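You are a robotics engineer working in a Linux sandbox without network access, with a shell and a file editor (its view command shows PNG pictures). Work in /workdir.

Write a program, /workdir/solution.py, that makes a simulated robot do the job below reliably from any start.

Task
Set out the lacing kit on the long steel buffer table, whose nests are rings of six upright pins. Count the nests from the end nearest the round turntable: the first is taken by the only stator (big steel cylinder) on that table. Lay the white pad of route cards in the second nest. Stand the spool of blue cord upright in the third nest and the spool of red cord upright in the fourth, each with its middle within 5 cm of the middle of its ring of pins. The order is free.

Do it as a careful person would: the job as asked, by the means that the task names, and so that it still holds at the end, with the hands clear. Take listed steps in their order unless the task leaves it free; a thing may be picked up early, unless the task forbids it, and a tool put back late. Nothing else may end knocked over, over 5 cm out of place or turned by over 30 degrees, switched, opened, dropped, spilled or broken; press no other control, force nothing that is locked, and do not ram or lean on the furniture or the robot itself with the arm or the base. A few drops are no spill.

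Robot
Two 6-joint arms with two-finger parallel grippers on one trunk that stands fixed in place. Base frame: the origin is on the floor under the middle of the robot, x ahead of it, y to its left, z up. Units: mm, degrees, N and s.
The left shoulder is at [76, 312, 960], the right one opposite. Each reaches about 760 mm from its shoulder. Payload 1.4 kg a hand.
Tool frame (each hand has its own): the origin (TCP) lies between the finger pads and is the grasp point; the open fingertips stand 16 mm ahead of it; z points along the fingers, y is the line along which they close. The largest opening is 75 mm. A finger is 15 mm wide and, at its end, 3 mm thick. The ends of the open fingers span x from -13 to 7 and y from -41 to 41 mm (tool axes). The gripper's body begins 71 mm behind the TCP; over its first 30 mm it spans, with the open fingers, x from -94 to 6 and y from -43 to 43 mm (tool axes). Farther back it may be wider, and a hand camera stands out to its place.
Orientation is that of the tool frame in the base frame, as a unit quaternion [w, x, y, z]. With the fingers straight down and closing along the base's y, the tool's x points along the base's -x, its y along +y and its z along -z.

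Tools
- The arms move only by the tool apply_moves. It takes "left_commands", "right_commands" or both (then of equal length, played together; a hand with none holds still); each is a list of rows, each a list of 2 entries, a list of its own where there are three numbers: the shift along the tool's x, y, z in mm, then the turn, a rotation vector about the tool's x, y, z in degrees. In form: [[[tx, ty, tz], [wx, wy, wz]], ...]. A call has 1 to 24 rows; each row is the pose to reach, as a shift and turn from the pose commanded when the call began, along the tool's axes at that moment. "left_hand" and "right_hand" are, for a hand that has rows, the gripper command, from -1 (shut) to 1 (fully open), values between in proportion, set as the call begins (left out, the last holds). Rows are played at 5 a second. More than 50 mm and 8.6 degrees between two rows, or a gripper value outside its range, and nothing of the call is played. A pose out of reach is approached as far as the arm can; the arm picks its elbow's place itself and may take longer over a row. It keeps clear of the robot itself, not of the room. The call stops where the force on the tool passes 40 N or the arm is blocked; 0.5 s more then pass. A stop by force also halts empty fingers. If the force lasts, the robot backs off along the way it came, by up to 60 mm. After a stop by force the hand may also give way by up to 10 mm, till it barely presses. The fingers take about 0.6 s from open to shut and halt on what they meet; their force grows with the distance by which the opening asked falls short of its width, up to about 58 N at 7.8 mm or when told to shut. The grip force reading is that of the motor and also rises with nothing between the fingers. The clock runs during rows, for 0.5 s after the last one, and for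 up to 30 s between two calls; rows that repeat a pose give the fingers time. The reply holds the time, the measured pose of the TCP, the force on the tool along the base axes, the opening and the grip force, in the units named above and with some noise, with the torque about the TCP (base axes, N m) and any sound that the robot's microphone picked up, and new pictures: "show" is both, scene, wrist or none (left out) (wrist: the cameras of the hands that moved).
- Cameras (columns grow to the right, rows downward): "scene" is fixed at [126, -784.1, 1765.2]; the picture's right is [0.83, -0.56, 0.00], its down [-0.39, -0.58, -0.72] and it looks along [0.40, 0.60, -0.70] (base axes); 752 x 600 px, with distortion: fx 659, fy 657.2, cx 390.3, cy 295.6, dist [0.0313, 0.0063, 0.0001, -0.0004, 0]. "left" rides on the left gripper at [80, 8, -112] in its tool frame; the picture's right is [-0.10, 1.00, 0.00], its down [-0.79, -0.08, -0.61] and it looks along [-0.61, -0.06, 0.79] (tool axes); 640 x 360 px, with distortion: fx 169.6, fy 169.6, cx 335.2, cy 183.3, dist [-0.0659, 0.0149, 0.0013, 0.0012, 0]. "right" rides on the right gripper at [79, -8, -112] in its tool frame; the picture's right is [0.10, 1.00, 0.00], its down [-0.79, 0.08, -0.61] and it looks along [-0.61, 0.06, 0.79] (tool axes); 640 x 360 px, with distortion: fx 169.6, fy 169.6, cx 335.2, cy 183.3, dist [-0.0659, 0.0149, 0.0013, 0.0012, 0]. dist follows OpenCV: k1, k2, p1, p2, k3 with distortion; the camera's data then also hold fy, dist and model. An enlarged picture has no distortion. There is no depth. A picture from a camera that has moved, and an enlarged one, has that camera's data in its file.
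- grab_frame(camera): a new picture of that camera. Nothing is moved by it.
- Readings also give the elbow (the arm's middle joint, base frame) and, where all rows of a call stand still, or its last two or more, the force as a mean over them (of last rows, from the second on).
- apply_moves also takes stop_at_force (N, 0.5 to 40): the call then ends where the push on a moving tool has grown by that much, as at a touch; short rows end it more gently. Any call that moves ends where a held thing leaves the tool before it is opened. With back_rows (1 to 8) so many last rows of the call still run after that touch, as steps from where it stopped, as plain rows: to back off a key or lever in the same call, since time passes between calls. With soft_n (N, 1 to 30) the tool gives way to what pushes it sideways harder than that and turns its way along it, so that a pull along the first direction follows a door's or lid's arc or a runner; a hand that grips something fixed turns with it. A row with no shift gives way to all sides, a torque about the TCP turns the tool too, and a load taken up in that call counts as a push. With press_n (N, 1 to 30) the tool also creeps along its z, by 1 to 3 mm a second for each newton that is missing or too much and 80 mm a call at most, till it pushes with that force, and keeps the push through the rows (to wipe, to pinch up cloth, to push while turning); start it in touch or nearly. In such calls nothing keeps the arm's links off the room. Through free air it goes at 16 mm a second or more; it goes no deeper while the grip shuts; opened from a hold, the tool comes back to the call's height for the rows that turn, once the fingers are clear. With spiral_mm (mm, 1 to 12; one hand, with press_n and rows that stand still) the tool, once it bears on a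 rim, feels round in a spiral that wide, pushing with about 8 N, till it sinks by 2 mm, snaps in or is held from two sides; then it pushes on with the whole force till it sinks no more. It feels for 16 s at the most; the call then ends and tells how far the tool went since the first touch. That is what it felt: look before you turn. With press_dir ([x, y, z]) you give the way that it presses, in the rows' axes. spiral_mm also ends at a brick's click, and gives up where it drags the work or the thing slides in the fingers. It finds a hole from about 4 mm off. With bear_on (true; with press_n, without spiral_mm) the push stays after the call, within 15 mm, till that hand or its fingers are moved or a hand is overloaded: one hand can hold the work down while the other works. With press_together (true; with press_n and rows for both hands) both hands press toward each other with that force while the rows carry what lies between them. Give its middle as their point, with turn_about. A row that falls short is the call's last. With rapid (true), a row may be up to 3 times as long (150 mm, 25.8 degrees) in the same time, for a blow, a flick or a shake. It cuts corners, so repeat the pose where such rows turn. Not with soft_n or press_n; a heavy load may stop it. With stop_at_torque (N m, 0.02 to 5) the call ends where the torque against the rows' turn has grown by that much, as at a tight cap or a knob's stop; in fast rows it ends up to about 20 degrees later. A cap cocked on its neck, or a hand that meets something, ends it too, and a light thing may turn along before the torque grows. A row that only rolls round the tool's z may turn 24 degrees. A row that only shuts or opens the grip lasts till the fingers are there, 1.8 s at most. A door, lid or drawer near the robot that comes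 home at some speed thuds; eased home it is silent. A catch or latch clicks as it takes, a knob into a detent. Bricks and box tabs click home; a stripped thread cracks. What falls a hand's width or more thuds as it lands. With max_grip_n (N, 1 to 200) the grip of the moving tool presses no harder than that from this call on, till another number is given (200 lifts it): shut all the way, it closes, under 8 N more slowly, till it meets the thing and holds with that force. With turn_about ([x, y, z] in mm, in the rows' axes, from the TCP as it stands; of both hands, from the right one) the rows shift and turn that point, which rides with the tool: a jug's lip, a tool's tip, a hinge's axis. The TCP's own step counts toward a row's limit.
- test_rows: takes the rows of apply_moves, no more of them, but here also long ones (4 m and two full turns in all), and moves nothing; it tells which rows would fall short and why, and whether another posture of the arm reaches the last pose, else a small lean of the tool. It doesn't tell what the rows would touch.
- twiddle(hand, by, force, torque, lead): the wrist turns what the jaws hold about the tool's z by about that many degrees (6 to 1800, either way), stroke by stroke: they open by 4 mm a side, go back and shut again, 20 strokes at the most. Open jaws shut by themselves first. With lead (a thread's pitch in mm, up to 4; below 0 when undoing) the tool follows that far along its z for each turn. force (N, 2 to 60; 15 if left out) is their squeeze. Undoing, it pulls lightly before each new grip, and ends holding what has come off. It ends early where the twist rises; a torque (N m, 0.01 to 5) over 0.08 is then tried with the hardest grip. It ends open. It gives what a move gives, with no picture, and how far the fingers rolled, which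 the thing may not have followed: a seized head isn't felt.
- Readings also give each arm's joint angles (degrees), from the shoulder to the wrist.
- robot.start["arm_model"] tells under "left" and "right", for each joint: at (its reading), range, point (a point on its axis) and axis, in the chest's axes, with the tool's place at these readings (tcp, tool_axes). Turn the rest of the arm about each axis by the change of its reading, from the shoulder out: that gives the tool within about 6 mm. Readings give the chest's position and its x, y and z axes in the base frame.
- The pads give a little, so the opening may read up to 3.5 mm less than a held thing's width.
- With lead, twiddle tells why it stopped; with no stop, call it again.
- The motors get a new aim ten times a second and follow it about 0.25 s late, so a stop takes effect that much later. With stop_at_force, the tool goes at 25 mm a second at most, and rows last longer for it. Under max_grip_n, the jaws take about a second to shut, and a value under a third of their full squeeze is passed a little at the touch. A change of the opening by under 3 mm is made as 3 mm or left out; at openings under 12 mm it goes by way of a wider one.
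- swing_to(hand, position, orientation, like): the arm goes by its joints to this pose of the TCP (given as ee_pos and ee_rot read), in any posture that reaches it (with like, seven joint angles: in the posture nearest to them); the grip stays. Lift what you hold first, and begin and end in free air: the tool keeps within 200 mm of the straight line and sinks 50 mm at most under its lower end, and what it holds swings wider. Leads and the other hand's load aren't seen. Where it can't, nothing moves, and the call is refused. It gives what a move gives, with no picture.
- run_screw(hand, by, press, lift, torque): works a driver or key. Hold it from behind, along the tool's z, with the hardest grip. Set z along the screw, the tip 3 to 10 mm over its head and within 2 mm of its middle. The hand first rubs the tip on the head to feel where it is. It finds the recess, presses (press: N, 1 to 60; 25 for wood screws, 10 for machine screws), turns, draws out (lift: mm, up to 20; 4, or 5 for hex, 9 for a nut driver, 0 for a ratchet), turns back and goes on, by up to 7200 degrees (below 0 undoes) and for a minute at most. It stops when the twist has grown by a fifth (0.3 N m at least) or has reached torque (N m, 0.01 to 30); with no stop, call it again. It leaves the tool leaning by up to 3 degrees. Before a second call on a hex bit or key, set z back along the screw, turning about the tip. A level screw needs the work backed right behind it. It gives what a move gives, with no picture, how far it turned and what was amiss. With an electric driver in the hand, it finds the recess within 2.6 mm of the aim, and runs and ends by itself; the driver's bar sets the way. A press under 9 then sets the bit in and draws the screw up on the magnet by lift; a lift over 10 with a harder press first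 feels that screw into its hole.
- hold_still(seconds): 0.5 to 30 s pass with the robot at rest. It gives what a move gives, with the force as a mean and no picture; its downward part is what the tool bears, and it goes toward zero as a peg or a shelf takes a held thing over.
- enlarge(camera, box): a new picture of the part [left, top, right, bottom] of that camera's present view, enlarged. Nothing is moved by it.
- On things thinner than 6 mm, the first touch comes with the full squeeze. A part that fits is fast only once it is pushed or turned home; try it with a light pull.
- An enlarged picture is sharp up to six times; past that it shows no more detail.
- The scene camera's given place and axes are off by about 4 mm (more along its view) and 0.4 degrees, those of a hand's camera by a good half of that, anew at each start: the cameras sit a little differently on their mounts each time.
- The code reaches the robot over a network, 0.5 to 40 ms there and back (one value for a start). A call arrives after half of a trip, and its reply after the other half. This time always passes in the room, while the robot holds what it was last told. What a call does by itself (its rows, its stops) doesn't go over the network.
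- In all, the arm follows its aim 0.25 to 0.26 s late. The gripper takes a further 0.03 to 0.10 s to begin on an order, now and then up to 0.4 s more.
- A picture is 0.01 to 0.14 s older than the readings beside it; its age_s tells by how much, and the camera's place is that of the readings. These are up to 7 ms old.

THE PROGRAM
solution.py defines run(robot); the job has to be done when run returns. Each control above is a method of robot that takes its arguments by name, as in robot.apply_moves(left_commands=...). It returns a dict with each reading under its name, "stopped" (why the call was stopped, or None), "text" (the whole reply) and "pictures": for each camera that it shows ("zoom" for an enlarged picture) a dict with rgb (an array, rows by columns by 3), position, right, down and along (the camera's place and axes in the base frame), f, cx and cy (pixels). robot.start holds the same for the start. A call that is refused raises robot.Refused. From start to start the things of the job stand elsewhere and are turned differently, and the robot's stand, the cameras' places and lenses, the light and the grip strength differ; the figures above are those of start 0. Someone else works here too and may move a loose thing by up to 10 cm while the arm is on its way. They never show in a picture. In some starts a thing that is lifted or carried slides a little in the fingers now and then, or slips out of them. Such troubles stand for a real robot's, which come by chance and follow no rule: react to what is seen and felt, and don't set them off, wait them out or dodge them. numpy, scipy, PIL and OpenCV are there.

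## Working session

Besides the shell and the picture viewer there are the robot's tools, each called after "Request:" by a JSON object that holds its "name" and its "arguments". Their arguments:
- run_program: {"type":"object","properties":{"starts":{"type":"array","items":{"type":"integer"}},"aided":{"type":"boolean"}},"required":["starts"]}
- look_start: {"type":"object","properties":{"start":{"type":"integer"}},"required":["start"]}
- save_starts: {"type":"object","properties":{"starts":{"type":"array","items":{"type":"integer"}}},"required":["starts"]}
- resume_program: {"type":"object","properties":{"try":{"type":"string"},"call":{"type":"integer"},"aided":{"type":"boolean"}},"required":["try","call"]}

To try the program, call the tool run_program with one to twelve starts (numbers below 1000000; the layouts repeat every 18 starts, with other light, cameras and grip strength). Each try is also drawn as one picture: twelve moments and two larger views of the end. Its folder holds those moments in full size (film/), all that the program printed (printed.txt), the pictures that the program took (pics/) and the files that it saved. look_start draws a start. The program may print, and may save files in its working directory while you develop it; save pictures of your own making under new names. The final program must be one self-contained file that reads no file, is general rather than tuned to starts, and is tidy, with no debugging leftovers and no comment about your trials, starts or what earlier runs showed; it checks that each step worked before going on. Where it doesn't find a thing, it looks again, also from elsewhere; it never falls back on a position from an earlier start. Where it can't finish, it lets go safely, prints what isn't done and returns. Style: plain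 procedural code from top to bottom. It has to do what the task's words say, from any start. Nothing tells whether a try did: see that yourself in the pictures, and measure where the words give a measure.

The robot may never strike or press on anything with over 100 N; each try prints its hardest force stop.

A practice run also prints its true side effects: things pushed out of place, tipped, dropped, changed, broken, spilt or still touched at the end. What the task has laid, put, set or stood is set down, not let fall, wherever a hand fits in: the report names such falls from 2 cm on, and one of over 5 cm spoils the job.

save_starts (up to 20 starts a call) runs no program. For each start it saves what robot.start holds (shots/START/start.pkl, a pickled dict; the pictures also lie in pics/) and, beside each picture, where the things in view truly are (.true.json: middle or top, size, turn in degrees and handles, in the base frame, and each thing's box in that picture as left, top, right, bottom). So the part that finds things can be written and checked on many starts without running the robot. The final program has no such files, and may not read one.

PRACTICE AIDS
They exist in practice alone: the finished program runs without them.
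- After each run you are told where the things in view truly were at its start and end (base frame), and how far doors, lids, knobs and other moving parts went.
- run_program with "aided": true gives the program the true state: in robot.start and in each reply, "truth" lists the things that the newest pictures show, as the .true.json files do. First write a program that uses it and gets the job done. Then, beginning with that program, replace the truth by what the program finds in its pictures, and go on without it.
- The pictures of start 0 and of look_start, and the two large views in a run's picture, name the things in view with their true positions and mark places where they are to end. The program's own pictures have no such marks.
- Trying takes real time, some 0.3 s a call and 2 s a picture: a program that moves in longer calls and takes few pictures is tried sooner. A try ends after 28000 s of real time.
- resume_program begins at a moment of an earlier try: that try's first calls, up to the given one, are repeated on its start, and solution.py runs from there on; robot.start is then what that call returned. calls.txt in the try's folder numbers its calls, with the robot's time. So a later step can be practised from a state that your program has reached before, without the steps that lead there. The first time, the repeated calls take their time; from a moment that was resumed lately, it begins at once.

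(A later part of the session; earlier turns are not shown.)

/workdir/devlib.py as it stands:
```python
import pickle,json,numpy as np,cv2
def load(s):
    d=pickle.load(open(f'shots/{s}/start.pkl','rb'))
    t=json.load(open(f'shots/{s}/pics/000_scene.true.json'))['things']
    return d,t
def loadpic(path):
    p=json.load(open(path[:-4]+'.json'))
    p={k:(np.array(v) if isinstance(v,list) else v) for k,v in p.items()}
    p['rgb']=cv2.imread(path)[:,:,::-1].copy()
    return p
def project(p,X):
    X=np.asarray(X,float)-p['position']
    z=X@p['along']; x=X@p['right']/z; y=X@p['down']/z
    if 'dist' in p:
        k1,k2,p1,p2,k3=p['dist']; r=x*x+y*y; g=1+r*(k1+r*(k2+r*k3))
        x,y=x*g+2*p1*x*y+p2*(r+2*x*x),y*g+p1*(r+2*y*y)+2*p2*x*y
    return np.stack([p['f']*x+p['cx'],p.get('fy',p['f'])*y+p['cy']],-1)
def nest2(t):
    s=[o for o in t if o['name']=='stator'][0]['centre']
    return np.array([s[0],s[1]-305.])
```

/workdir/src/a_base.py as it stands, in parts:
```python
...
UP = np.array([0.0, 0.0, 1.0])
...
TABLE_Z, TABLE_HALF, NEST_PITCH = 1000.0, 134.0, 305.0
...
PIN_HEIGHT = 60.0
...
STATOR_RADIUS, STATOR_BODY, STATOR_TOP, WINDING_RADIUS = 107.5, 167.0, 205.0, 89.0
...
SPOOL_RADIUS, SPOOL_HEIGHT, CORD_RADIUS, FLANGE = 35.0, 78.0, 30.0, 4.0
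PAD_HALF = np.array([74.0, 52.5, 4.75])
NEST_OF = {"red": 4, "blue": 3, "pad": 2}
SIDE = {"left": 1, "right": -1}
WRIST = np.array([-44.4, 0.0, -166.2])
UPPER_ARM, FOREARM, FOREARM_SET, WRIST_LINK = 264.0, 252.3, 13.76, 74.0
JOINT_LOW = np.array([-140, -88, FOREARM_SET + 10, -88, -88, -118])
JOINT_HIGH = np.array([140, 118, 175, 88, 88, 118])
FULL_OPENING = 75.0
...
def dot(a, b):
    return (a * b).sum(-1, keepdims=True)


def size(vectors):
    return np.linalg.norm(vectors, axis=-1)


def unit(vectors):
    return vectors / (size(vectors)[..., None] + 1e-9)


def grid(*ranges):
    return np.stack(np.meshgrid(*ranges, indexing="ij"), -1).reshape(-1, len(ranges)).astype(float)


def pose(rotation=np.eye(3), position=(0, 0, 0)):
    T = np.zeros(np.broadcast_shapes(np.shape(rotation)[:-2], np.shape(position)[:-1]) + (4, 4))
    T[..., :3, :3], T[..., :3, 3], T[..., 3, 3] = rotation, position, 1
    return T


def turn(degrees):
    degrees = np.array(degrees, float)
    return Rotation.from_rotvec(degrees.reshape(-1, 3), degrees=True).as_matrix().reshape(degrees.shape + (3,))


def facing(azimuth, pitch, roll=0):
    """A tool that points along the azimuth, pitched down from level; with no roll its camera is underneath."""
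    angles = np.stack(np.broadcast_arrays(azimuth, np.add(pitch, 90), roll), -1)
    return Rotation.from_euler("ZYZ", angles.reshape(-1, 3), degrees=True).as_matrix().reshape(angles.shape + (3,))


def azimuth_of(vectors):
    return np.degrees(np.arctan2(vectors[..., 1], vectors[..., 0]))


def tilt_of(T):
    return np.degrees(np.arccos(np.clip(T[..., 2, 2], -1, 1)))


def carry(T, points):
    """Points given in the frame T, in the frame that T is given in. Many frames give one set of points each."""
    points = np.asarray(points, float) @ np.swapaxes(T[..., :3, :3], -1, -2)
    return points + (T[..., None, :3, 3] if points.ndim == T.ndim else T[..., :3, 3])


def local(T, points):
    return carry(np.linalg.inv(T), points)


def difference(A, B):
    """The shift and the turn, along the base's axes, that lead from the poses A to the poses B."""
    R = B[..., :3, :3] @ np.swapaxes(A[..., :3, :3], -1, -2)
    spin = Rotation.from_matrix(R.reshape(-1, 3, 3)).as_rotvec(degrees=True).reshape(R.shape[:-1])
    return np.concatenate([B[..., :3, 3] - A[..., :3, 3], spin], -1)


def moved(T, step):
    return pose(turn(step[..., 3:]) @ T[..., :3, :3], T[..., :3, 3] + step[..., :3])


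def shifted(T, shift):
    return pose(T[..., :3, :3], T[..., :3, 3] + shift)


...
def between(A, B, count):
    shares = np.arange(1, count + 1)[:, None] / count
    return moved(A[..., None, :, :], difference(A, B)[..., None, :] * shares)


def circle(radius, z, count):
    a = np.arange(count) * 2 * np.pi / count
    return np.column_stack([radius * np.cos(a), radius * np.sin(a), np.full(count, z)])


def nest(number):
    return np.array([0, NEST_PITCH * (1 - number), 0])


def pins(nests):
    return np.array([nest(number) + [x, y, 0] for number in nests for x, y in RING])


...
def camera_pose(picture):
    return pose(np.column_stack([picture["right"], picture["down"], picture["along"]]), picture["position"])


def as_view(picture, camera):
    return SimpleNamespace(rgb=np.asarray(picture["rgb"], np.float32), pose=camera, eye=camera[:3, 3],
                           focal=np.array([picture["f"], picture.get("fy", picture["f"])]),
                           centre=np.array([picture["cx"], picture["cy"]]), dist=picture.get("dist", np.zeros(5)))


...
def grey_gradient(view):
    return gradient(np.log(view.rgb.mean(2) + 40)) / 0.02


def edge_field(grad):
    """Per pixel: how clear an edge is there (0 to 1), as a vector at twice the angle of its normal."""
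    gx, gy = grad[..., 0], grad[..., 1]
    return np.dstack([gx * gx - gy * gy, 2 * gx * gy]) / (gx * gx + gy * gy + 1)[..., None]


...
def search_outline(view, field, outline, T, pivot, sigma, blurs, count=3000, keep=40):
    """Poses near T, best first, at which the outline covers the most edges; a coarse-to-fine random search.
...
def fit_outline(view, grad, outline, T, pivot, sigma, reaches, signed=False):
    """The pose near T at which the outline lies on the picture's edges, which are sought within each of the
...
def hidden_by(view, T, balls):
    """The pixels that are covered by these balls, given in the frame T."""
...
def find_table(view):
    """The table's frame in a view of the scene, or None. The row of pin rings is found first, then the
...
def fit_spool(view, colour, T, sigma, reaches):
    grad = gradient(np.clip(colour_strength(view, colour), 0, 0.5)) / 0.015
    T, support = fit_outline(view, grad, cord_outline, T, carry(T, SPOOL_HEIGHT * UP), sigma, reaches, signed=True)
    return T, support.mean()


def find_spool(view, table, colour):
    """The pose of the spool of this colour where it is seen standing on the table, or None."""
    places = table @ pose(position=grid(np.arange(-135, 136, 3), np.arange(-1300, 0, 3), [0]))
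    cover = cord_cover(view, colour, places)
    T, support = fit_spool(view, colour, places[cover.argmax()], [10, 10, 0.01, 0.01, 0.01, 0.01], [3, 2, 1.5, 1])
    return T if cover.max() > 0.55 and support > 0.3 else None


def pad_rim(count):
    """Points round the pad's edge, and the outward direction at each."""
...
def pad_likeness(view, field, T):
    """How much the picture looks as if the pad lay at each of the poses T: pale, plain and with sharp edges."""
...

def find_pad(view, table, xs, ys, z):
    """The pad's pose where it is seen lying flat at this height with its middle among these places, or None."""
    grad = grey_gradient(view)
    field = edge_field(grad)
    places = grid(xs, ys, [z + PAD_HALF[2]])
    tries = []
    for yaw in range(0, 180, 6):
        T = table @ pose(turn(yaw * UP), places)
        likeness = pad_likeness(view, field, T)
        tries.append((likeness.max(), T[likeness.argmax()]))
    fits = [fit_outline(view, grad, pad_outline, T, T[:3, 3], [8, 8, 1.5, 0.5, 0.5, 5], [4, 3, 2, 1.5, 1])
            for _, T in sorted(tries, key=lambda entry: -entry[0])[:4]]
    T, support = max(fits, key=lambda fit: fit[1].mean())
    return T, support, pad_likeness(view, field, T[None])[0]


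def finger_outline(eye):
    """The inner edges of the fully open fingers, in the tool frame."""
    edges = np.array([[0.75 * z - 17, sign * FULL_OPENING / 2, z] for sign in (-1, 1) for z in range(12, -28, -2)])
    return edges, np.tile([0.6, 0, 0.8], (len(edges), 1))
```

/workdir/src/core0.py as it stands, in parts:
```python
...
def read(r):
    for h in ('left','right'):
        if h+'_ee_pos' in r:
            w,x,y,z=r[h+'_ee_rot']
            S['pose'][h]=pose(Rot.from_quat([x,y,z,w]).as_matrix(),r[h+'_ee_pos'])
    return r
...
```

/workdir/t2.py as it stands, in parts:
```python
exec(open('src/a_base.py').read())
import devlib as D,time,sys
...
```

```bash
cd /workdir; python3 - <<'E'
s=open('src/a_base.py').read()
a=s.index("    fits = [fit_outline(view, grad, pad_outline");b=s.index("def finger_outline")
s=s[:a]+'''    fits = [fit_pad(view, grad, T, [8, 8, 1.5, 0.5, 0.5, 5]) for _, T in sorted(tries, key=lambda entry: -entry[0])[:3]]
    T, support = max(fits, key=lambda fit: fit[1])
    return T if support > 0.55 and pad_likeness(view, field, T[None])[0] > 0.5 else None


'''+s[b:]
s=s.replace('''def find_pad(view''','''def fit_pad(view, grad, T, sigma):
    T = search_outline(view, edge_field(grad), pad_outline, T, T[:3, 3], sigma, [3, 2, 1.5, 1, 0.7], 1000, 15)[0]
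    T, support = fit_outline(view, grad, pad_outline, T, T[:3, 3], sigma, [1.5, 1])
    return T, support.mean()


def find_pad(view''')
open('src/a_base.py','w').write(s)
E
cat > src/b_arm.py <<'E'


# ---------------------------------------------------------------- The arms' reach and room

def arm_base(hand):
    return np.array([60.0, 300.0 * SIDE[hand], 960.0])


def arm_posture(hand, T):
    """For tool poses T: the six joint angles, and the places of the shoulder, the elbow and the two wrist joints."""
    wrist = T[..., :3, 3] + T[..., :3, :3] @ WRIST
    out = unit((wrist - arm_base(hand)) * [1, 1, 0])
    side = np.cross(UP, out)
    swing = np.arcsin(np.clip(dot(T[..., :3, 2], side), -1, 1))
    link = unit(T[..., :3, 2] - np.sin(swing) * side)
    shoulder, knuckle = arm_base(hand) + 20 * out, wrist - WRIST_LINK * link
    span = knuckle - shoulder
    bend = np.arccos(np.clip((dot(span, span) - UPPER_ARM ** 2 - FOREARM ** 2) / (2 * UPPER_ARM * FOREARM), -1, 1))
    lean = np.arctan2(dot(span, out), dot(span, UP))
    lean -= np.arctan2(FOREARM * np.sin(bend), UPPER_ARM + FOREARM * np.cos(bend))
    elbow = shoulder + UPPER_ARM * (np.sin(lean) * out + np.cos(lean) * UP)
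    bend += np.radians(FOREARM_SET)
    nod = (np.arctan2(dot(link, out), dot(link, UP)) - lean - bend + np.pi) % (2 * np.pi) - np.pi
    axis = np.cross(side, link)
    roll = np.arctan2(-dot(T[..., :3, 1], axis), dot(T[..., :3, 0], axis))
    angles = np.concatenate([np.arctan2(out[..., 1:2], out[..., :1]), lean, bend, nod, swing, roll], -1)
    return np.degrees(angles), (shoulder, elbow, knuckle, wrist)


def gripper_balls(hand, opening):
    """The gripper with its camera, as rows of x, y, z and radius in the tool frame; the camera comes first."""
    balls = [[83, 8 * SIDE[hand], -116, 22], [45, 4 * SIDE[hand], -130, 14], [10, 0, -130, 14]]
    balls += [[-44, 0, z, 34] for z in (-110, -140)]
    balls += [[x, y, -86, 19] for x in (-78, -44, -10) for y in (-27, 0, 27)]
    for z, width, count in ((13, 13, 2), (2, 21, 2), (-12, 31, 2), (-28, 43, 3), (-46, 60, 3), (-62, 95, 4)):
        radius = 2 + 0.16 * (16 - z)
        for x in np.linspace(5 - radius, 5 - width + radius, count):
            balls += [[x, sign * (opening / 2 + radius), z, radius + 1] for sign in (-1, 1)]
    return np.array(balls, float)


def thing_balls(name, T):
    """A spool or the pad at the pose T, as rows of x, y, z and radius."""
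    if name == "pad":
        centres, radius = np.vstack([0.93 * pad_rim(6)[0], grid([-35, 0, 35], [-20, 20], [0])]), 9
    else:
        centres, radius = np.vstack([circle(24, z, 8) for z in (10, 39, 68)]), 13
    return np.column_stack([carry(T, centres), np.full(len(centres), radius)])


def column(place, radius, height):
    """An upright cylinder that stands at this place: x, y, radius, bottom and top."""
    return [place[0], place[1], radius, place[2], place[2] + height]


def fixtures(table):
    """What stands on the table and isn't to be moved, and the robot's stand, as upright cylinders."""
    parts = [(nest(1), STATOR_RADIUS, STATOR_BODY), (nest(1), 103, STATOR_TOP), ([-88, 20, 0], 40, 310)]
    parts += [(foot, 7, PIN_HEIGHT) for foot in pins(range(1, 6))]
    parts += [(foot, 10.5, 18) for foot in pins(range(2, 5))]
    parts += [(nest(number) + [113, 128, 0], 24, 85) for number in range(1, 6)]
    parts += [(nest(5), 140, SPOOL_HEIGHT)]
    stand = [column([-60, y, 0], 190, 915) for y in (-300, 0, 300)] + [column([60, y, 0], 50, 1000) for y in (-300, 300)]
    return [column(carry(table, place), radius, height) for place, radius, height in parts] + stand


def obstacles(cell, hand, but=None):
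    """All that this hand must keep clear of: the fixtures, the loose things but one, and the other arm."""
    found = fixtures(cell.table)
    for name, T in cell.things.items():
        if T is None or name == but:
            continue
        if name != "pad" and tilt_of(T) < 10:
            found.append(column(T[:3, 3], SPOOL_RADIUS, SPOOL_HEIGHT))
        else:
            found += [column(ball[:3] - ball[3] * UP, ball[3] + 3, 2 * ball[3]) for ball in thing_balls(name, T)]
    T = tool(cell, other(hand))
    _, (shoulder, elbow, knuckle, wrist) = arm_posture(other(hand), T)
    places = [shoulder, elbow, (elbow + knuckle) / 2, knuckle, wrist, *carry(T, [[-44, 0, -90], [-10, 0, -30], [50, 0, -116]])]
    return found + [column(place - 60 * UP, 60, 120) for place in places]


def corner(a, b):
    return np.hypot(np.maximum(a, 0), np.maximum(b, 0)) + np.minimum(np.maximum(a, b), 0)


def gaps(table, cylinders, points):
    """How far each point is from the table, from what lies behind it, and from the cylinders."""
    x, _, z = np.moveaxis(local(table, points), -1, 0)
    gap = np.minimum(corner(-TABLE_HALF - x, z), 175 - x).astype(np.float32)
    x, y, z = np.moveaxis(points, -1, 0).astype(np.float32)
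    low, high = y.min() - 100, y.max() + 100
    for cx, cy, radius, bottom, top in np.array(cylinders, np.float32):
        if low - radius < cy < high + radius:
            gap = np.minimum(gap, corner(np.hypot(x - cx, y - cy) - radius, np.maximum(z - top, bottom - z)))
    return gap


def ease(hand, balls, table, cylinders, T):
    """How much room the arm has at the tool poses T, in mm; a joint near its limit counts as little room."""
    angles, (shoulder, elbow, knuckle, wrist) = arm_posture(hand, T)
    centres = balls[:, :3] @ np.swapaxes(T[..., :3, :3], -1, -2) + T[..., None, :3, 3]
    links = np.stack([elbow + share * (knuckle - elbow) for share in (0, 0.25, 0.5, 0.75, 1)] + [wrist], -2)
    room = (gaps(table, cylinders, np.concatenate([centres, links], -2)) - np.r_[balls[:, 3], [45] * 6]).min(-1)
    offsets, upper = centres - shoulder[..., None, :], (elbow - shoulder)[..., None, :]
    own = size(offsets - upper * np.clip(dot(offsets, upper) / UPPER_ARM ** 2, 0, 1)) - balls[:, 3] - 35
    slack = np.minimum(angles - JOINT_LOW, JOINT_HIGH - angles).min(-1)
    stretch = np.maximum(size(knuckle - shoulder) - UPPER_ARM - FOREARM, 0)
    return np.minimum(np.minimum(room, own.min(-1)), 3 * slack - stretch)


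def route_costs(start, vias, goal, room_at, count):
    """For routes by way of these poses: their length, weighted by how tight they are, and their least room."""
    ends = np.broadcast_to(np.array([start, goal]), (len(vias), 2, 4, 4))
    stops = np.concatenate([ends[:, :1], vias, ends[:, 1:]], 1)
    steps = difference(stops[:, :-1], stops[:, 1:])
    lengths = np.hypot(size(steps[..., :3]), 3 * size(steps[..., 3:]))
    room = room_at(between(stops[:, :-1], stops[:, 1:], count))
    tightness = (np.maximum(35 - room, 0) / 8) ** 2 + 3 * np.maximum(8 - room, 0)
    return (lengths * (1 + tightness.mean(-1))).sum(1) + 20 * tightness.max((1, 2)), room.min((1, 2))


def plan_route(start, goal, room_at, tilt):
    """Poses that lead from start to goal by a short way with room to spare, or None. The tool may lean off
    the direct way by about tilt."""
    rng = np.random.default_rng(0)
    at_ends = min(room_at(start), room_at(goal))
    best = between(start, goal, 3)[None, :2]
    for spread in (1, 1, 0.6, 0.6, 0.4, 0.3, 0.2, 0.1, 0):
        least = route_costs(start, best[:1], goal, room_at, 30)[1][0]
        if least > 30 or spread == 0:
            break
        steps = rng.standard_normal((120, 2, 6)) * spread * [70, 70, 70, tilt, tilt, 15]
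        steps[:len(best)] = 0
        vias = moved(best[np.arange(120) % len(best)], steps)
        best = vias[np.argsort(route_costs(start, vias, goal, room_at, 10)[0])[:5]]
    return [*best[0], goal] if least > min(at_ends - 3, 6) else None


# ---------------------------------------------------------------- Moving and looking

STILL = [[0, 0, 0], [0, 0, 0]]


def other(hand):
    return "left" if hand == "right" else "right"


def note(cell, reply):
    for hand, arm in cell.arms.items():
        w, x, y, z = reply[hand + "_ee_rot"]
        arm.read = pose(Rotation.from_quat([x, y, z, w]).as_matrix(), reply[hand + "_ee_pos"])
        arm.width = reply[hand + "_gripper_width"]
    return reply


def tool(cell, hand):
    """The tool's true pose: its reading, corrected by what its camera last saw."""
    arm = cell.arms[hand]
    return shifted(arm.read @ pose(arm.twist), arm.offset)


def room_for(cell, hand, opening=None, but=None):
    """A function that tells the room at poses of this hand, with what it holds."""
    arm = cell.arms[hand]
    balls = gripper_balls(hand, arm.width if opening is None else opening)
    if arm.load:
        balls = np.vstack([balls, thing_balls(arm.load, arm.in_hand)])
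    return partial(ease, hand, balls, cell.table, obstacles(cell, hand, arm.load or but))


def follow(cell, hand, stops, pace=35, **options):
    """Leads the tool in straight lines through these poses. False if it was stopped or fell short."""
    arm = cell.arms[hand]
    stops = [shifted(stop, -arm.offset) @ pose(arm.twist.T) for stop in stops]
    while stops:
        path = [arm.rest]
        while stops and len(path) <= 24:
            step = difference(path[-1], stops[0])
            count = int(max(size(step[:3]), 5 * size(step[3:])) / pace) + 1
            path += list(between(path[-1], stops[0], count))
            if len(path) <= 25:
                stops.pop(0)
        path = np.array(path[1:25])
        rows = [[T[:3, 3].tolist(), Rotation.from_matrix(T[:3, :3]).as_rotvec(degrees=True).tolist()]
                for T in np.linalg.inv(arm.rest) @ path]
        reply = note(cell, cell.robot.apply_moves(**{hand + "_commands": rows}, **options))
        miss = difference(path[-1], arm.read)
        if reply["stopped"] or size(miss[:3]) > 25 or size(miss[3:]) > 6:
            print(f"The {hand} arm stopped: {reply['stopped'] or 'it fell short'}")
            arm.rest = arm.read
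            return False
        arm.rest = moved(path[-1], 0.5 * miss)
    return True


def settle(cell, hand, goal, tolerance, **options):
    """Brings the tool to the goal within the tolerance along its own axes, as far as the joints' friction lets it."""
    for _ in range(5):
        if np.all(np.abs(local(goal, tool(cell, hand)[:3, 3])) < tolerance):
            break
        if not follow(cell, hand, [goal], 15, **options):
            return False
    return True


def travel(cell, hand, goal):
    arm = cell.arms[hand]
    route = plan_route(tool(cell, hand), goal, room_for(cell, hand), 0 if arm.load in ("red", "blue") else 12)
    if route is None:
        print(f"The {hand} arm has no free way to {goal[:3, 3].round()}")
        return False
    arm.parked = False
    return follow(cell, hand, route, 28 if arm.load else 35)


def set_opening(cell, hand, opening):
    note(cell, cell.robot.apply_moves(**{hand + "_commands": [STILL], hand + "_hand": 2 * opening / FULL_OPENING - 1}))
    return cell.arms[hand].width


def park(cell, hand):
    """Takes the hand back to the robot's side of the table."""
    arm = cell.arms[hand]
    if not arm.parked:
        rotation = facing(np.arange(20, 51, 10)[:, None] * SIDE[hand], [30, 45])
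        poses = pose(rotation, arm_base(hand) + 270 * unit(rotation[..., 2] * [1, 1, 0]) + 170 * UP).reshape(-1, 4, 4)
        arm.parked = travel(cell, hand, poses[room_for(cell, hand)(poses).argmax()])
    return arm.parked


def scene_view(cell):
    return as_view(cell.robot.grab_frame(camera="scene")["pictures"]["scene"], cell.scene_camera)


def hand_view(cell, hand):
    """A picture from the hand's camera, fitted to the table, by which the hand's true pose is brought up to
    date. None if the table can't be made out in it."""
    arm = cell.arms[hand]
    picture = note(cell, cell.robot.apply_moves(**{hand + "_commands": [STILL]}, show="wrist"))["pictures"][hand]
    view = as_view(picture, arm.mount)
    grad = grey_gradient(view)
    if arm.width > FULL_OPENING - 1 and not arm.load:
        fingers, support = fit_outline(view, grad, finger_outline, np.eye(4), np.zeros(3),
                                       [0.01, 2, 0.01, 0.01, 0.01, 0.01], [3, 2, 1])
        if support.mean() > 0.65:
            arm.mount_errors.append(fingers[1, 3])
    mount = shifted(arm.mount, [0, -np.median(arm.mount_errors or [0]), 0])

    T = tool(cell, hand)
    view = as_view(picture, T @ mount)
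    balls = gripper_balls(hand, arm.width)[3:]
    if arm.load:
        balls = np.vstack([balls, thing_balls(arm.load, arm.in_hand)])
    grad *= ~hidden_by(view, T, balls)[..., None]
    pivot, sigma = carry(T, WRIST / 2), [6, 6, 6, 1.5, 1.5, 1.5] if arm.calibrated else [12, 12, 10, 3, 3, 3]
    found = search_outline(view, edge_field(grad), table_outline, cell.table, pivot, sigma, [8, 6, 4, 3, 2, 1.5, 1, 1])
    fits = [fit_outline(view, grad, table_outline, table, pivot, sigma, [2, 1.5, 1]) for table in found[:3]]
    table, support = max(fits, key=lambda fit: fit[1].sum())
    if support.sum() < 65:
        print(f"The {hand} camera can't make out the table")
        return None
    T = cell.table @ np.linalg.inv(table) @ T
    arm.twist, arm.offset, arm.calibrated = arm.read[:3, :3].T @ T[:3, :3], T[:3, 3] - arm.read[:3, 3], True
    return as_view(picture, T @ mount)


def lookout(cell, hand, place, height=1200):
    """Takes the hand to a roomy pose from which its camera sees this place; gives the view from there."""
    if not park(cell, other(hand)):
        return None
    offset, pitch, back = grid(range(-30, 31, 15), [35, 45], [100, 150, 200, 250, 300]).T
    rotation = facing(azimuth_of(place - arm_base(hand)) + offset, pitch)
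    poses = pose(rotation, place * [1, 1, 0] + height * UP - back[:, None] * unit(rotation[..., 2] * [1, 1, 0]))
    merit = np.minimum(room_for(cell, hand)(poses), 55) - 0.1 * np.abs(offset) - 0.05 * back
    return hand_view(cell, hand) if travel(cell, hand, poses[merit.argmax()]) else None
E
cat > src/c_task.py <<'E'


# ---------------------------------------------------------------- Keeping track of the things

def sight(cell, view, name):
    """The pose of this thing in the view, or None."""
    if view is None:
        return None
    if name != "pad":
        return find_spool(view, cell.table, name)
    T = find_pad(view, cell.table, np.arange(-110, 111, 6), np.arange(-110, 111, 6), STATOR_TOP)
    return T if T is not None else find_pad(view, cell.table, np.arange(-90, 91, 6), np.arange(-900, -150, 6), 0)


def locate(cell, name):
    """Looks for a thing with the scene camera and then, nest by nest, with the hands. False if it isn't seen."""
    cell.things[name] = sight(cell, scene_view(cell), name)
    for hand, number in {"red": [("right", 3), ("right", 4), ("left", 2)],
                         "blue": [("left", 2), ("right", 3), ("right", 2), ("right", 4)],
                         "pad": [("left", 1), ("left", 2), ("right", 3)]}[name]:
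        if cell.things[name] is None:
            view = lookout(cell, hand, carry(cell.table, nest(number)), 1280 if number == 1 else 1200)
            cell.things[name] = sight(cell, view, name)
    return cell.things[name] is not None


def in_place(cell, name):
    T = cell.things[name]
    if T is None:
        return False
    off = local(cell.table, T[:3, 3]) - nest(NEST_OF[name])
    return size(off[:2]) < 38 and off[2] < 9 and tilt_of(T) < 5


def holding(cell, hand):
    arm = cell.arms[hand]
    return 5 < arm.width < 12 if arm.load == "pad" else 54 < arm.width < 73


def take_hold(cell, hand, name):
    """Shuts the fingers on the thing. False, with the fingers open again, if they don't hold it."""
    arm = cell.arms[hand]
    opening = arm.width
    arm.load, arm.in_hand = name, np.linalg.inv(tool(cell, hand)) @ cell.things[name]
    set_opening(cell, hand, 0)
    if not holding(cell, hand):
        print(f"The {hand} hand shut to {arm.width} mm and doesn't hold the {name}")
        let_go(cell, hand, opening)
    return arm.load is not None


def let_go(cell, hand, opening):
    arm = cell.arms[hand]
    cell.things[arm.load], arm.load = tool(cell, hand) @ arm.in_hand, None
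    set_opening(cell, hand, opening)


# ---------------------------------------------------------------- The spools

FLANGE_IN_TOOL = np.array([-10.0, 0.0, -12.0])
PITCHES = np.arange(15, 61, 5.0)
LIFT = 80.0


def spool_grip(foot, azimuth, pitch):
    """The tool pose that holds a standing spool by its top flange."""
    rotation = facing(azimuth, pitch)
    return pose(rotation, foot + (SPOOL_HEIGHT - FLANGE / 2) * UP - rotation @ FLANGE_IN_TOOL)


def backed_off(grip, distance, rise=0):
    """A pose on the way in to a spool. The way is shallow, so that the fingertips pass under the flange's rim."""
    return shifted(grip, (0.5 * distance + rise) * UP - 0.866 * distance * unit(grip[..., :3, 2] * [1, 1, 0]))


def best_grips(cell, hand, colour, feet):
    """For a spool at each of these places and for each pitch: how good the best grip is, and its azimuth."""
    offsets = np.arange(-56, 57, 7)
    azimuths = np.broadcast_to(azimuth_of(feet - arm_base(hand))[:, None, None] + offsets, (len(feet), len(PITCHES), len(offsets)))
    grips = spool_grip(feet[:, None, None], azimuths, PITCHES[:, None])
    room_at = room_for(cell, hand, FULL_OPENING, but=colour)
    room = room_at(grips)
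    for back, rise in ((0, LIFT), (0, 25), (25, 0), (55, 0), (70, 45)):
        some = room > -5
        if some.any():
            room[some] = np.minimum(room[some], room_at(backed_off(grips[some], back, rise)))
    merit = np.minimum(room, 22) - 0.04 * np.abs(offsets) - 0.12 * np.abs(PITCHES[:, None] - 48)
    return merit.max(-1), np.take_along_axis(azimuths, merit.argmax(-1)[..., None], -1)[..., 0]


def free_spots(cell, hand, colour, spots):
    """Those of the spots, given in the table's frame, where a spool can stand clear of all else."""
    feet = carry(cell.table, spots)
    gap = gaps(shifted(cell.table, -100 * UP), obstacles(cell, hand, colour), feet + 10 * UP)
    return feet[gap > SPOOL_RADIUS + 20]


def plan_spool(cell, colour):
    """Which hand takes the spool and how, and where and how it sets it down: in its nest or, where one arm
    doesn't reach both places well, at a spot from which the other can take it on. None if there is no way."""
    foot, middle = cell.things[colour][:3, 3], nest(NEST_OF[colour])
    goals = free_spots(cell, "left", colour, middle + np.vstack([[0, 0, 0], circle(12, 0, 6), circle(24, 0, 8)]))
    if len(goals) == 0:
        return None
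    takes = {hand: best_grips(cell, hand, colour, foot[None]) for hand in SIDE}
    ends = {hand: best_grips(cell, hand, colour, goals) for hand in SIDE}
    off_middle = 0.25 * size(goals - carry(cell.table, middle))[:, None]
    options = [(np.minimum(takes[hand][0], ends[hand][0]) - off_middle, hand, goals, ends[hand][1]) for hand in SIDE]
    if max(option[0].max() for option in options) < 12:
        spots = local(cell.table, [0, 0, 0])[1] + np.arange(-120, 121, 20)
        spots = free_spots(cell, "left", colour, grid(np.arange(-80, 61, 20), spots, [0]))
        stops = {hand: best_grips(cell, hand, colour, spots) for hand in SIDE}
        for hand in SIDE:
            onward = np.minimum(stops[other(hand)][0], ends[other(hand)][0].max(0)).max(1, keepdims=True)
            merit = np.minimum(np.minimum(takes[hand][0], stops[hand][0]), onward) + 0.02 * stops[hand][0] - 5
            options.append((merit, hand, spots, stops[hand][1]))
    merit, hand, feet, azimuths = max(options, key=lambda option: option[0].max())
    spot, pitch = np.unravel_index(merit.argmax(), merit.shape)
    if merit.max() < -5:
        return None
    return SimpleNamespace(hand=hand, pitch=PITCHES[pitch], foot=foot, azimuth=takes[hand][1][0, pitch],
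                           goal=feet[spot], goal_azimuth=azimuths[spot, pitch], merit=merit.max())


def take_spool(cell, colour, plan):
    """Closes in on the spool, looking at each step, and lifts it. False if it has moved or isn't held."""
    hand = plan.hand
    grip = spool_grip(plan.foot, plan.azimuth, plan.pitch)
    set_opening(cell, hand, FULL_OPENING)
    if not travel(cell, hand, backed_off(grip, 70, 45)):
        return False
    for back in (55, 25, 0):
        seen = cell.things[colour] = sight(cell, hand_view(cell, hand), colour)
        if seen is None or size(seen[:3, 3] - plan.foot) > 9:
            print(f"The {colour} spool isn't where it was")
            follow(cell, hand, [backed_off(grip, 55), backed_off(grip, 70, 45)] if back < 55 else [])
            return False
        grip = spool_grip(seen[:3, 3], plan.azimuth, plan.pitch)
        aside = grip[:3, 1] * dot(grip[:3, 1], grip[:3, 3] - tool(cell, hand)[:3, 3])
        lined_up = back > 0 or settle(cell, hand, shifted(tool(cell, hand), aside), [99, 0.8, 99])
        goal = backed_off(grip, back)
        if not (lined_up and follow(cell, hand, [goal], 15) and settle(cell, hand, goal, [5, 1.2 if back else 3, 5])):
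            follow(cell, hand, [backed_off(grip, 55), backed_off(grip, 70, 45)])
            return False
    if not take_hold(cell, hand, colour):
        follow(cell, hand, [backed_off(grip, 55), backed_off(grip, 70, 45)])
        return False
    return follow(cell, hand, [shifted(grip, LIFT * UP)], 15) and holding(cell, hand)


def check_spool(cell, hand):
    """Looks how the spool sits in the hand. False if it isn't there."""
    arm = cell.arms[hand]
    view = hand_view(cell, hand)
    if view is not None:
        T, support = fit_spool(view, arm.load, tool(cell, hand) @ arm.in_hand, [5, 5, 8, 10, 10, 0.01], [12, 8, 5, 3, 2, 1.5, 1])
        if support > 0.3:
            arm.in_hand = np.linalg.inv(tool(cell, hand)) @ T
    return holding(cell, hand)


def standing_pose(cell, hand, T, foot):
    """The tool pose, turned about like T, that stands the held spool on the table at this place."""
    axis = (T @ cell.arms[hand].in_hand)[:3, 2]
    righting = np.degrees(np.arccos(min(axis[2], 1))) * unit(np.cross(axis, UP))
    shares = np.array([1, 0.75, 0.5, 0.25, 0])
    poses = pose(turn(shares[:, None] * righting) @ T[:3, :3])
    spools = poses @ cell.arms[hand].in_hand
    poses[:, :3, 3] = foot - spools[:, :3, 3] + SPOOL_RADIUS * np.sin(np.radians(tilt_of(spools)))[:, None] * UP
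    room = ease(hand, gripper_balls(hand, FULL_OPENING), cell.table, obstacles(cell, hand, cell.arms[hand].load), poses)
    return poses[(np.minimum(room, 15) - 0.4 * tilt_of(spools)).argmax()]


def lower_onto_table(cell, hand, goal):
    """Lowers what the hand holds for the last few millimetres, till it is down."""
    for depth in (2, 4, 6, 8):
        felt = not follow(cell, hand, [shifted(goal, -depth * UP)], 5, stop_at_force=15)
        height = tool(cell, hand)[2, 3] - goal[2, 3]
        if height < (5 if felt else 1.5):
            break
    return height < 10


def stand_spool(cell, colour, plan):
    """Carries the held spool to its place, stands it there and draws the hand back."""
    hand = plan.hand
    grip = spool_grip(plan.goal, plan.goal_azimuth, plan.pitch)
    if not (travel(cell, hand, shifted(grip, LIFT * UP)) and check_spool(cell, hand)):
        return False
    goal = standing_pose(cell, hand, grip, plan.goal)
    if not (follow(cell, hand, [shifted(goal, LIFT * UP), shifted(goal, 15 * UP)], 20) and check_spool(cell, hand)):
        return False
    goal = standing_pose(cell, hand, grip, plan.goal)
    if not lower_onto_table(cell, hand, goal):
        return False
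    let_go(cell, hand, FULL_OPENING)
    T = tool(cell, hand)
    follow(cell, hand, [backed_off(T, 55), backed_off(T, 70, 45)], 15)
    cell.things[colour] = sight(cell, hand_view(cell, hand), colour)
    return True


def move_spool(cell, colour):
    plan = plan_spool(cell, colour)
    if plan is None:
        print(f"There is no way to move the {colour} spool")
        return False
    hand = plan.hand
    print(f"{colour} spool: {hand} hand, from {plan.foot[:2].round()} to {plan.goal[:2].round()}", plan)
    if not cell.arms[hand].calibrated:
        cell.things[colour] = sight(cell, lookout(cell, hand, plan.foot), colour)
        return False
    return park(cell, other(hand)) and take_spool(cell, colour, plan) and stand_spool(cell, colour, plan)


# ---------------------------------------------------------------- The pad

PAD_OPENING, RELEASE_OPENING = 44.0, 32.0


def along_tool(T, distance):
    return shifted(T, distance * T[..., :3, 2])


def pad_grips(cell, hand):
    """Tool poses that pinch the pad by its faces where it overhangs, best first, and how good each is."""
    P = cell.things["pad"]
    rim, outward = pad_rim(12)
    spots = np.vstack([rim - depth * outward for depth in (10, 16)])
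    spot, azimuth, roll = grid(range(len(spots)), range(0, 360, 10), [-90, 90]).T
    grips = pose(facing(azimuth, 0, roll), spots[spot.astype(int)])
    hold = (PAD_HALF - np.abs(carry(grips, [[[0, 0, 14], [-9, 0, 0], [3, 0, 0]]])))[..., :2].min((1, 2))
    good = (hold > 4) & (local(grips, rim[None])[..., 2].min(1) > -46)
    grips, hold = P @ grips[good], hold[good]
    room_at = room_for(cell, hand, PAD_OPENING, but="pad")
    room = np.min([room_at(along_tool(grips, -back)) for back in (0, 35, 70)] + [room_at(shifted(grips, 25 * UP))], 0)
    merit = np.minimum(room, 12) + 0.6 * np.minimum(hold, 12) - 0.08 * size(grips[:, :3, 3] - P[:3, 3])
    order = [i for i in np.argsort(-merit) if room[i] > 4]
    return grips[order], merit[order]


def plan_laying(cell, hand, in_hand):
    """How to lay the pad in its nest, and how good that way is. The pad is stood aslant on its far edge; then
    the opened fingers sink and draw back, so that its near edge slides down the lower one."""
    sides = np.array([[1, 0, 0], [0, 1, 0], [-1, 0, 0], [0, -1, 0]])
    far = sides[(sides @ in_hand[2, :3]).argmax()]
    half = np.abs(far) @ PAD_HALF
    middle = carry(cell.table, nest(NEST_OF["pad"]))
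    offset, slant = grid(range(-80, 81, 5), range(35, 71, 5)).T
    azimuth = azimuth_of(middle - arm_base(hand)) + offset
    ahead = turn(azimuth[:, None] * UP)[:, :, 0]
    hinge = middle + half * ahead
    rotation = turn(slant[:, None] * np.cross(UP, ahead)) @ turn((azimuth - azimuth_of(far))[:, None] * UP)
    touch = pose(rotation, hinge - rotation @ (half * far - PAD_HALF * UP)) @ np.linalg.inv(in_hand)
    tip = carry(touch, [-np.array([3, np.sign(in_hand[1, 2]) * RELEASE_OPENING / 2, -16])])[:, 0]
    low = shifted(touch, ahead * (dot(hinge - tip, ahead) - 2 * half + 6) + (TABLE_Z + 13 - tip[:, 2:]) * UP)
    out = shifted(low, 3 * UP - 18 * ahead)
    steps = np.stack([shifted(touch, 75 * UP), touch, low, out, shifted(along_tool(out, -30), 50 * UP)], 1)
    room = ease(hand, gripper_balls(hand, RELEASE_OPENING), shifted(cell.table, -20 * UP), obstacles(cell, hand, "pad"),
                np.concatenate([steps[:, :1], between(steps[:, :-1], steps[:, 1:], 2).reshape(len(steps), -1, 4, 4)], 1))
    merit = np.minimum(room.min(1), 20) - 0.15 * np.abs(slant - 55) - 0.02 * np.abs(offset)
    return steps[merit.argmax()], merit.max()


def plan_pad(cell):
    """The hand and the grip with which the pad is best taken and laid, or None."""
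    options = []
    for hand in SIDE:
        grips, merits = pad_grips(cell, hand)
        for grip, merit in zip(grips[:10], merits):
            laying = plan_laying(cell, hand, np.linalg.inv(grip) @ cell.things["pad"])[1]
            if laying > 0:
                options.append((merit + 0.5 * laying, hand, grip))
    return max(options, key=lambda option: option[0])[1:] if options else None


def take_pad(cell, hand, grip):
    """Looks at the pad from close by, pinches it and lifts it. False if it has moved or isn't held."""
    expected = cell.things["pad"]
    set_opening(cell, hand, PAD_OPENING)
    if not travel(cell, hand, shifted(along_tool(grip, -75), 70 * UP)):
        return False
    seen = cell.things["pad"] = sight(cell, hand_view(cell, hand), "pad")
    if seen is None:
        return False
    if seen[:3, 0] @ expected[:3, 0] < 0:
        seen = seen @ pose(turn(180 * UP))
    step = difference(expected, seen)
    if size(step[:3]) > 6 or size(step[3:]) > 5:
        print("The pad isn't where it was")
        return False
    grip = shifted(grip, carry(seen, local(expected, grip[:3, 3])) - grip[:3, 3])
    near = along_tool(grip, -45)
    there = follow(cell, hand, [along_tool(grip, -75), near], 20) and settle(cell, hand, near, [3, 4, 5])
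    hand_view(cell, hand)
    there = there and follow(cell, hand, [near, grip], 12) and settle(cell, hand, grip, [2.5, 2, 3])
    if not (there and take_hold(cell, hand, "pad")):
        follow(cell, hand, [along_tool(grip, -75)], 15)
        return False
    return follow(cell, hand, [shifted(grip, 25 * UP)], 10) and holding(cell, hand)


def lay_pad(cell, hand):
    """Carries the held pad to its nest, lays it there and draws the hand back."""
    arm = cell.arms[hand]
    (above, touch, low, out, away), _ = plan_laying(cell, hand, arm.in_hand)
    if not (travel(cell, hand, above) and holding(cell, hand)):
        return False
    hand_view(cell, hand)
    if not (follow(cell, hand, [above, shifted(touch, 15 * UP)], 15) and holding(cell, hand)):
        return False
    hand_view(cell, hand)
    if not (settle(cell, hand, shifted(touch, 12 * UP), [4, 4, 4]) and lower_onto_table(cell, hand, shifted(touch, 2 * UP))):
        return False
    let_go(cell, hand, RELEASE_OPENING)
    follow(cell, hand, [low, out], 8)
    follow(cell, hand, [away], 15)
    cell.things["pad"] = sight(cell, hand_view(cell, hand), "pad")
    return True


def move_pad(cell):
    plan = plan_pad(cell)
    if plan is None:
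        print("There is no way to move the pad")
        return False
    hand, grip = plan
    print(f"pad: {hand} hand, from {cell.things['pad'][:3, 3].round()}", grip)
    if not cell.arms[hand].calibrated:
        lookout(cell, hand, carry(cell.table, nest(2)))
    return park(cell, other(hand)) and take_pad(cell, hand, grip) and lay_pad(cell, hand)


# ---------------------------------------------------------------- The job

def begin(robot):
    cell = SimpleNamespace(robot=robot, table=None, things=dict.fromkeys(NEST_OF), arms={})
    for hand in SIDE:
        cell.arms[hand] = SimpleNamespace(twist=np.eye(3), offset=np.zeros(3), calibrated=False, mount_errors=[],
                                          load=None, in_hand=None, parked=True)
    note(cell, robot.start)
    for hand, arm in cell.arms.items():
        arm.rest, arm.mount = arm.read, np.linalg.inv(arm.read) @ camera_pose(robot.start["pictures"][hand])
    picture = robot.start["pictures"]["scene"]
    table = find_table(as_view(picture, camera_pose(picture)))
    level = pose(turn(azimuth_of(table[:3, 0]) * UP), carry(table, nest(3)) * [1, 1, 0] + TABLE_Z * UP)
    cell.table = level @ pose(position=-nest(3))
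    cell.scene_camera = cell.table @ np.linalg.inv(table) @ camera_pose(picture)
    return cell


def run(robot):
    cell = begin(robot)
    for _ in range(16):
        for name in NEST_OF:
            if cell.things[name] is None:
                locate(cell, name)
        left = [name for name in NEST_OF if not in_place(cell, name)]
        if not left or cell.things[left[0]] is None:
            break
        move_pad(cell) if left[0] == "pad" else move_spool(cell, left[0])
        for hand, arm in cell.arms.items():
            if arm.load:
                print("still holding", arm.load, arm.width)
                return
    for hand in SIDE:
        park(cell, hand)
    print("not done:", left)
E
cat > src/dbg.py <<'E'


np.set_printoptions(suppress=True,precision=1,linewidth=200)
def _wrap(name,show):
    f=globals()[name]
    def g(*a,**k):
        r=f(*a,**k)
        try: print('   .',name,show(r,*a,**k))
        except Exception as e: print('   .',name,'?',e)
        return r
    globals()[name]=g
def _p(T): return None if T is None else f"{T[:3,3]} tilt {tilt_of(T):.0f} yaw {azimuth_of(T[:3,0]):.0f}"
_wrap('hand_view',lambda r,c,h:f"{h} {r is not None} tool {tool(c,h)[:3,3]} off {c.arms[h].offset} tw {Rotation.from_matrix(c.arms[h].twist).as_rotvec(degrees=True)} w {c.arms[h].width}")
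_wrap('sight',lambda r,c,v,n:f"{n} {_p(r)}")
_wrap('take_hold',lambda r,c,h,n:f"{r} w {c.arms[h].width} at {tool(c,h)[:3,3]} inhand {c.arms[h].in_hand[:3,3]}")
_wrap('check_spool',lambda r,c,h:f"{r} flange {carry(c.arms[h].in_hand,76*UP)} {_p(tool(c,h)@c.arms[h].in_hand)}")
_wrap('lower_onto_table',lambda r,c,h,g:f"{r} {tool(c,h)[:3,3]-g[:3,3]}")
_wrap('plan_route',lambda r,s,g,f,t:None if r is None else f"ends {f(s):.0f} {f(g):.0f} least {route_costs(s,np.array(r[:2])[None],g,f,30)[1][0]:.0f}")
E
cat > build.sh <<'E'
#!/bin/sh
cd /workdir; cat src/a_base.py src/b_arm.py src/c_task.py > src/main.py
if [ "$1" = final ]; then cp src/main.py solution.py; else cat src/main.py src/dbg.py > solution.py; fi
E
chmod +x build.sh; ./build.sh
cat > t11.py <<'E'
exec(open('src/main.py').read())
import devlib as D,time,sys
np.set_printoptions(suppress=True,precision=1,linewidth=200)
def fake(s):
    d,t=D.load(s);c=D.nest2(t)
    cell=SimpleNamespace(table=pose(position=[c[0],c[1]+305,1000]),arms={},things={})
    for hand in SIDE: cell.arms[hand]=SimpleNamespace(twist=np.eye(3),offset=np.zeros(3),load=None,parked=True)
    note(cell,d)
    sp=sorted([np.array(o['centre']) for o in t if 'spool' in o['name'] and o['centre'][1]>-600],key=lambda c:c[1])
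    cell.things={'red':pose(position=sp[0]-39*UP),'blue':pose(position=sp[1]-39*UP),'pad':pose(turn(90*UP),[o for o in t if 'pad' in o['name']][0]['centre'])}
    return cell
if __name__=='__main__':
  for s in map(int,sys.argv[1:]):
    cell=fake(s);txt=''
    for col in ('red','blue'):
        for k in range(3):
            if in_place(cell,col):break
            t0=time.time();p=plan_spool(cell,col)
            if p is None: txt+=f' {col} NONE';break
            txt+=f" | {col} {p.hand[0]} p{p.pitch:.0f} {p.goal[:2].round()} m{p.merit:.0f} {time.time()-t0:.1f}s"
            cell.things[col]=pose(position=p.goal)
    print(s,txt)
    if s in (0,9,13,15,16):
        t0=time.time();h,g=plan_pad(cell);ih=np.linalg.inv(g)@cell.things['pad'];st,m=plan_laying(cell,h,ih)
        print('   pad',h,g[:3,3]-cell.things['pad'][:3,3],azimuth_of(g[:3,2]),g[2,1],room_for(cell,h,44,'pad')(g),'lay',m,tilt_of(st[1]@ih),azimuth_of(st[1][:3,2]),st[:,:3,3].tolist().__repr__()[:0],st[1][:3,3],time.time()-t0)
E
export OMP_NUM_THREADS=1; (python3 t11.py 0 1 2 3 4 5 6 7 8 > o1.txt &  python3 t11.py 9 10 11 12 13 14 15 16 17 > o2.txt; wait); cat o1.txt o2.txt
```

```text
0  | red r p40 [ 532. -500.] m13 0.3s blue NONE
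   pad left [-37.8 -58.    0. ] 20.000000000000004 -1.0 10.654925842285156 lay 10.142582244873047 55.00000000000001 -24.52918473639147  [ 485.9   74.5 1076.7] 1.4278781414031982
1  | red r p30 [ 532. -500.] m17 0.3s | blue l p30 [492.  80.] m14 0.8s | blue r p30 [ 532. -195.] m18 0.4s
2  | red r p35 [ 532. -500.] m19 0.3s | blue l p35 [492.  80.] m14 0.9s | blue r p30 [ 532. -195.] m18 0.3s
3  | red r p35 [ 532. -500.] m19 0.3s | blue l p35 [492.  80.] m14 0.8s | blue r p30 [ 532. -195.] m18 0.3s
9  | red r p40 [ 482. -500.] m19 0.4s | blue l p50 [442. 100.] m16 1.2s | blue r p35 [ 482. -195.] m19 0.4s
   pad left [-37.8 -58.    0. ] 20.000000000000004 -1.0 10.654925842285156 lay 14.656568832397461 59.999999999999986 -23.186646394191186  [ 438.    70.5 1080.6] 1.3878955841064453
10  | red r p40 [ 532. -500.] m21 0.3s | blue l p35 [492. 100.] m8 0.9s | blue l p35 [492.  80.] m14 0.9s | blue r p30 [ 532. -195.] m18 0.3s
11  | red r p50 [ 482. -500.] m19 0.3s | blue l p40 [442. 100.] m16 1.0s | blue r p35 [ 482. -195.] m19 0.4s
12  | red r p40 [ 532. -500.] m20 0.3s | blue l p35 [492.  80.] m14 0.7s | blue r p30 [ 532. -195.] m18 0.2sTraceback (most recent call last):
  File "/workdir/t11.py", line 18, in <module>
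    t0=time.time();p=plan_spool(cell,col)
                     ~~~~~~~~~~^^^^^^^^^^
  File "<string>", line 862, in plan_spool
  File "<string>", line 832, in best_grips
  File "<string>", line 578, in ease
  File "<string>", line 566, in gaps
    return umr_minimum(a, axis, None, out, keepdims, initial, where)
ValueError: zero-size array to reduction operation minimum which has no identity
Traceback (most recent call last):
  File "/workdir/t11.py", line 18, in <module>
    t0=time.time();p=plan_spool(cell,col)
                     ~~~~~~~~~~^^^^^^^^^^
  File "<string>", line 862, in plan_spool
  File "<string>", line 832, in best_grips
  File "<string>", line 578, in ease
  File "<string>", line 566, in gaps
ValueError: zero-size array to reduction operation minimum which has no identity
```

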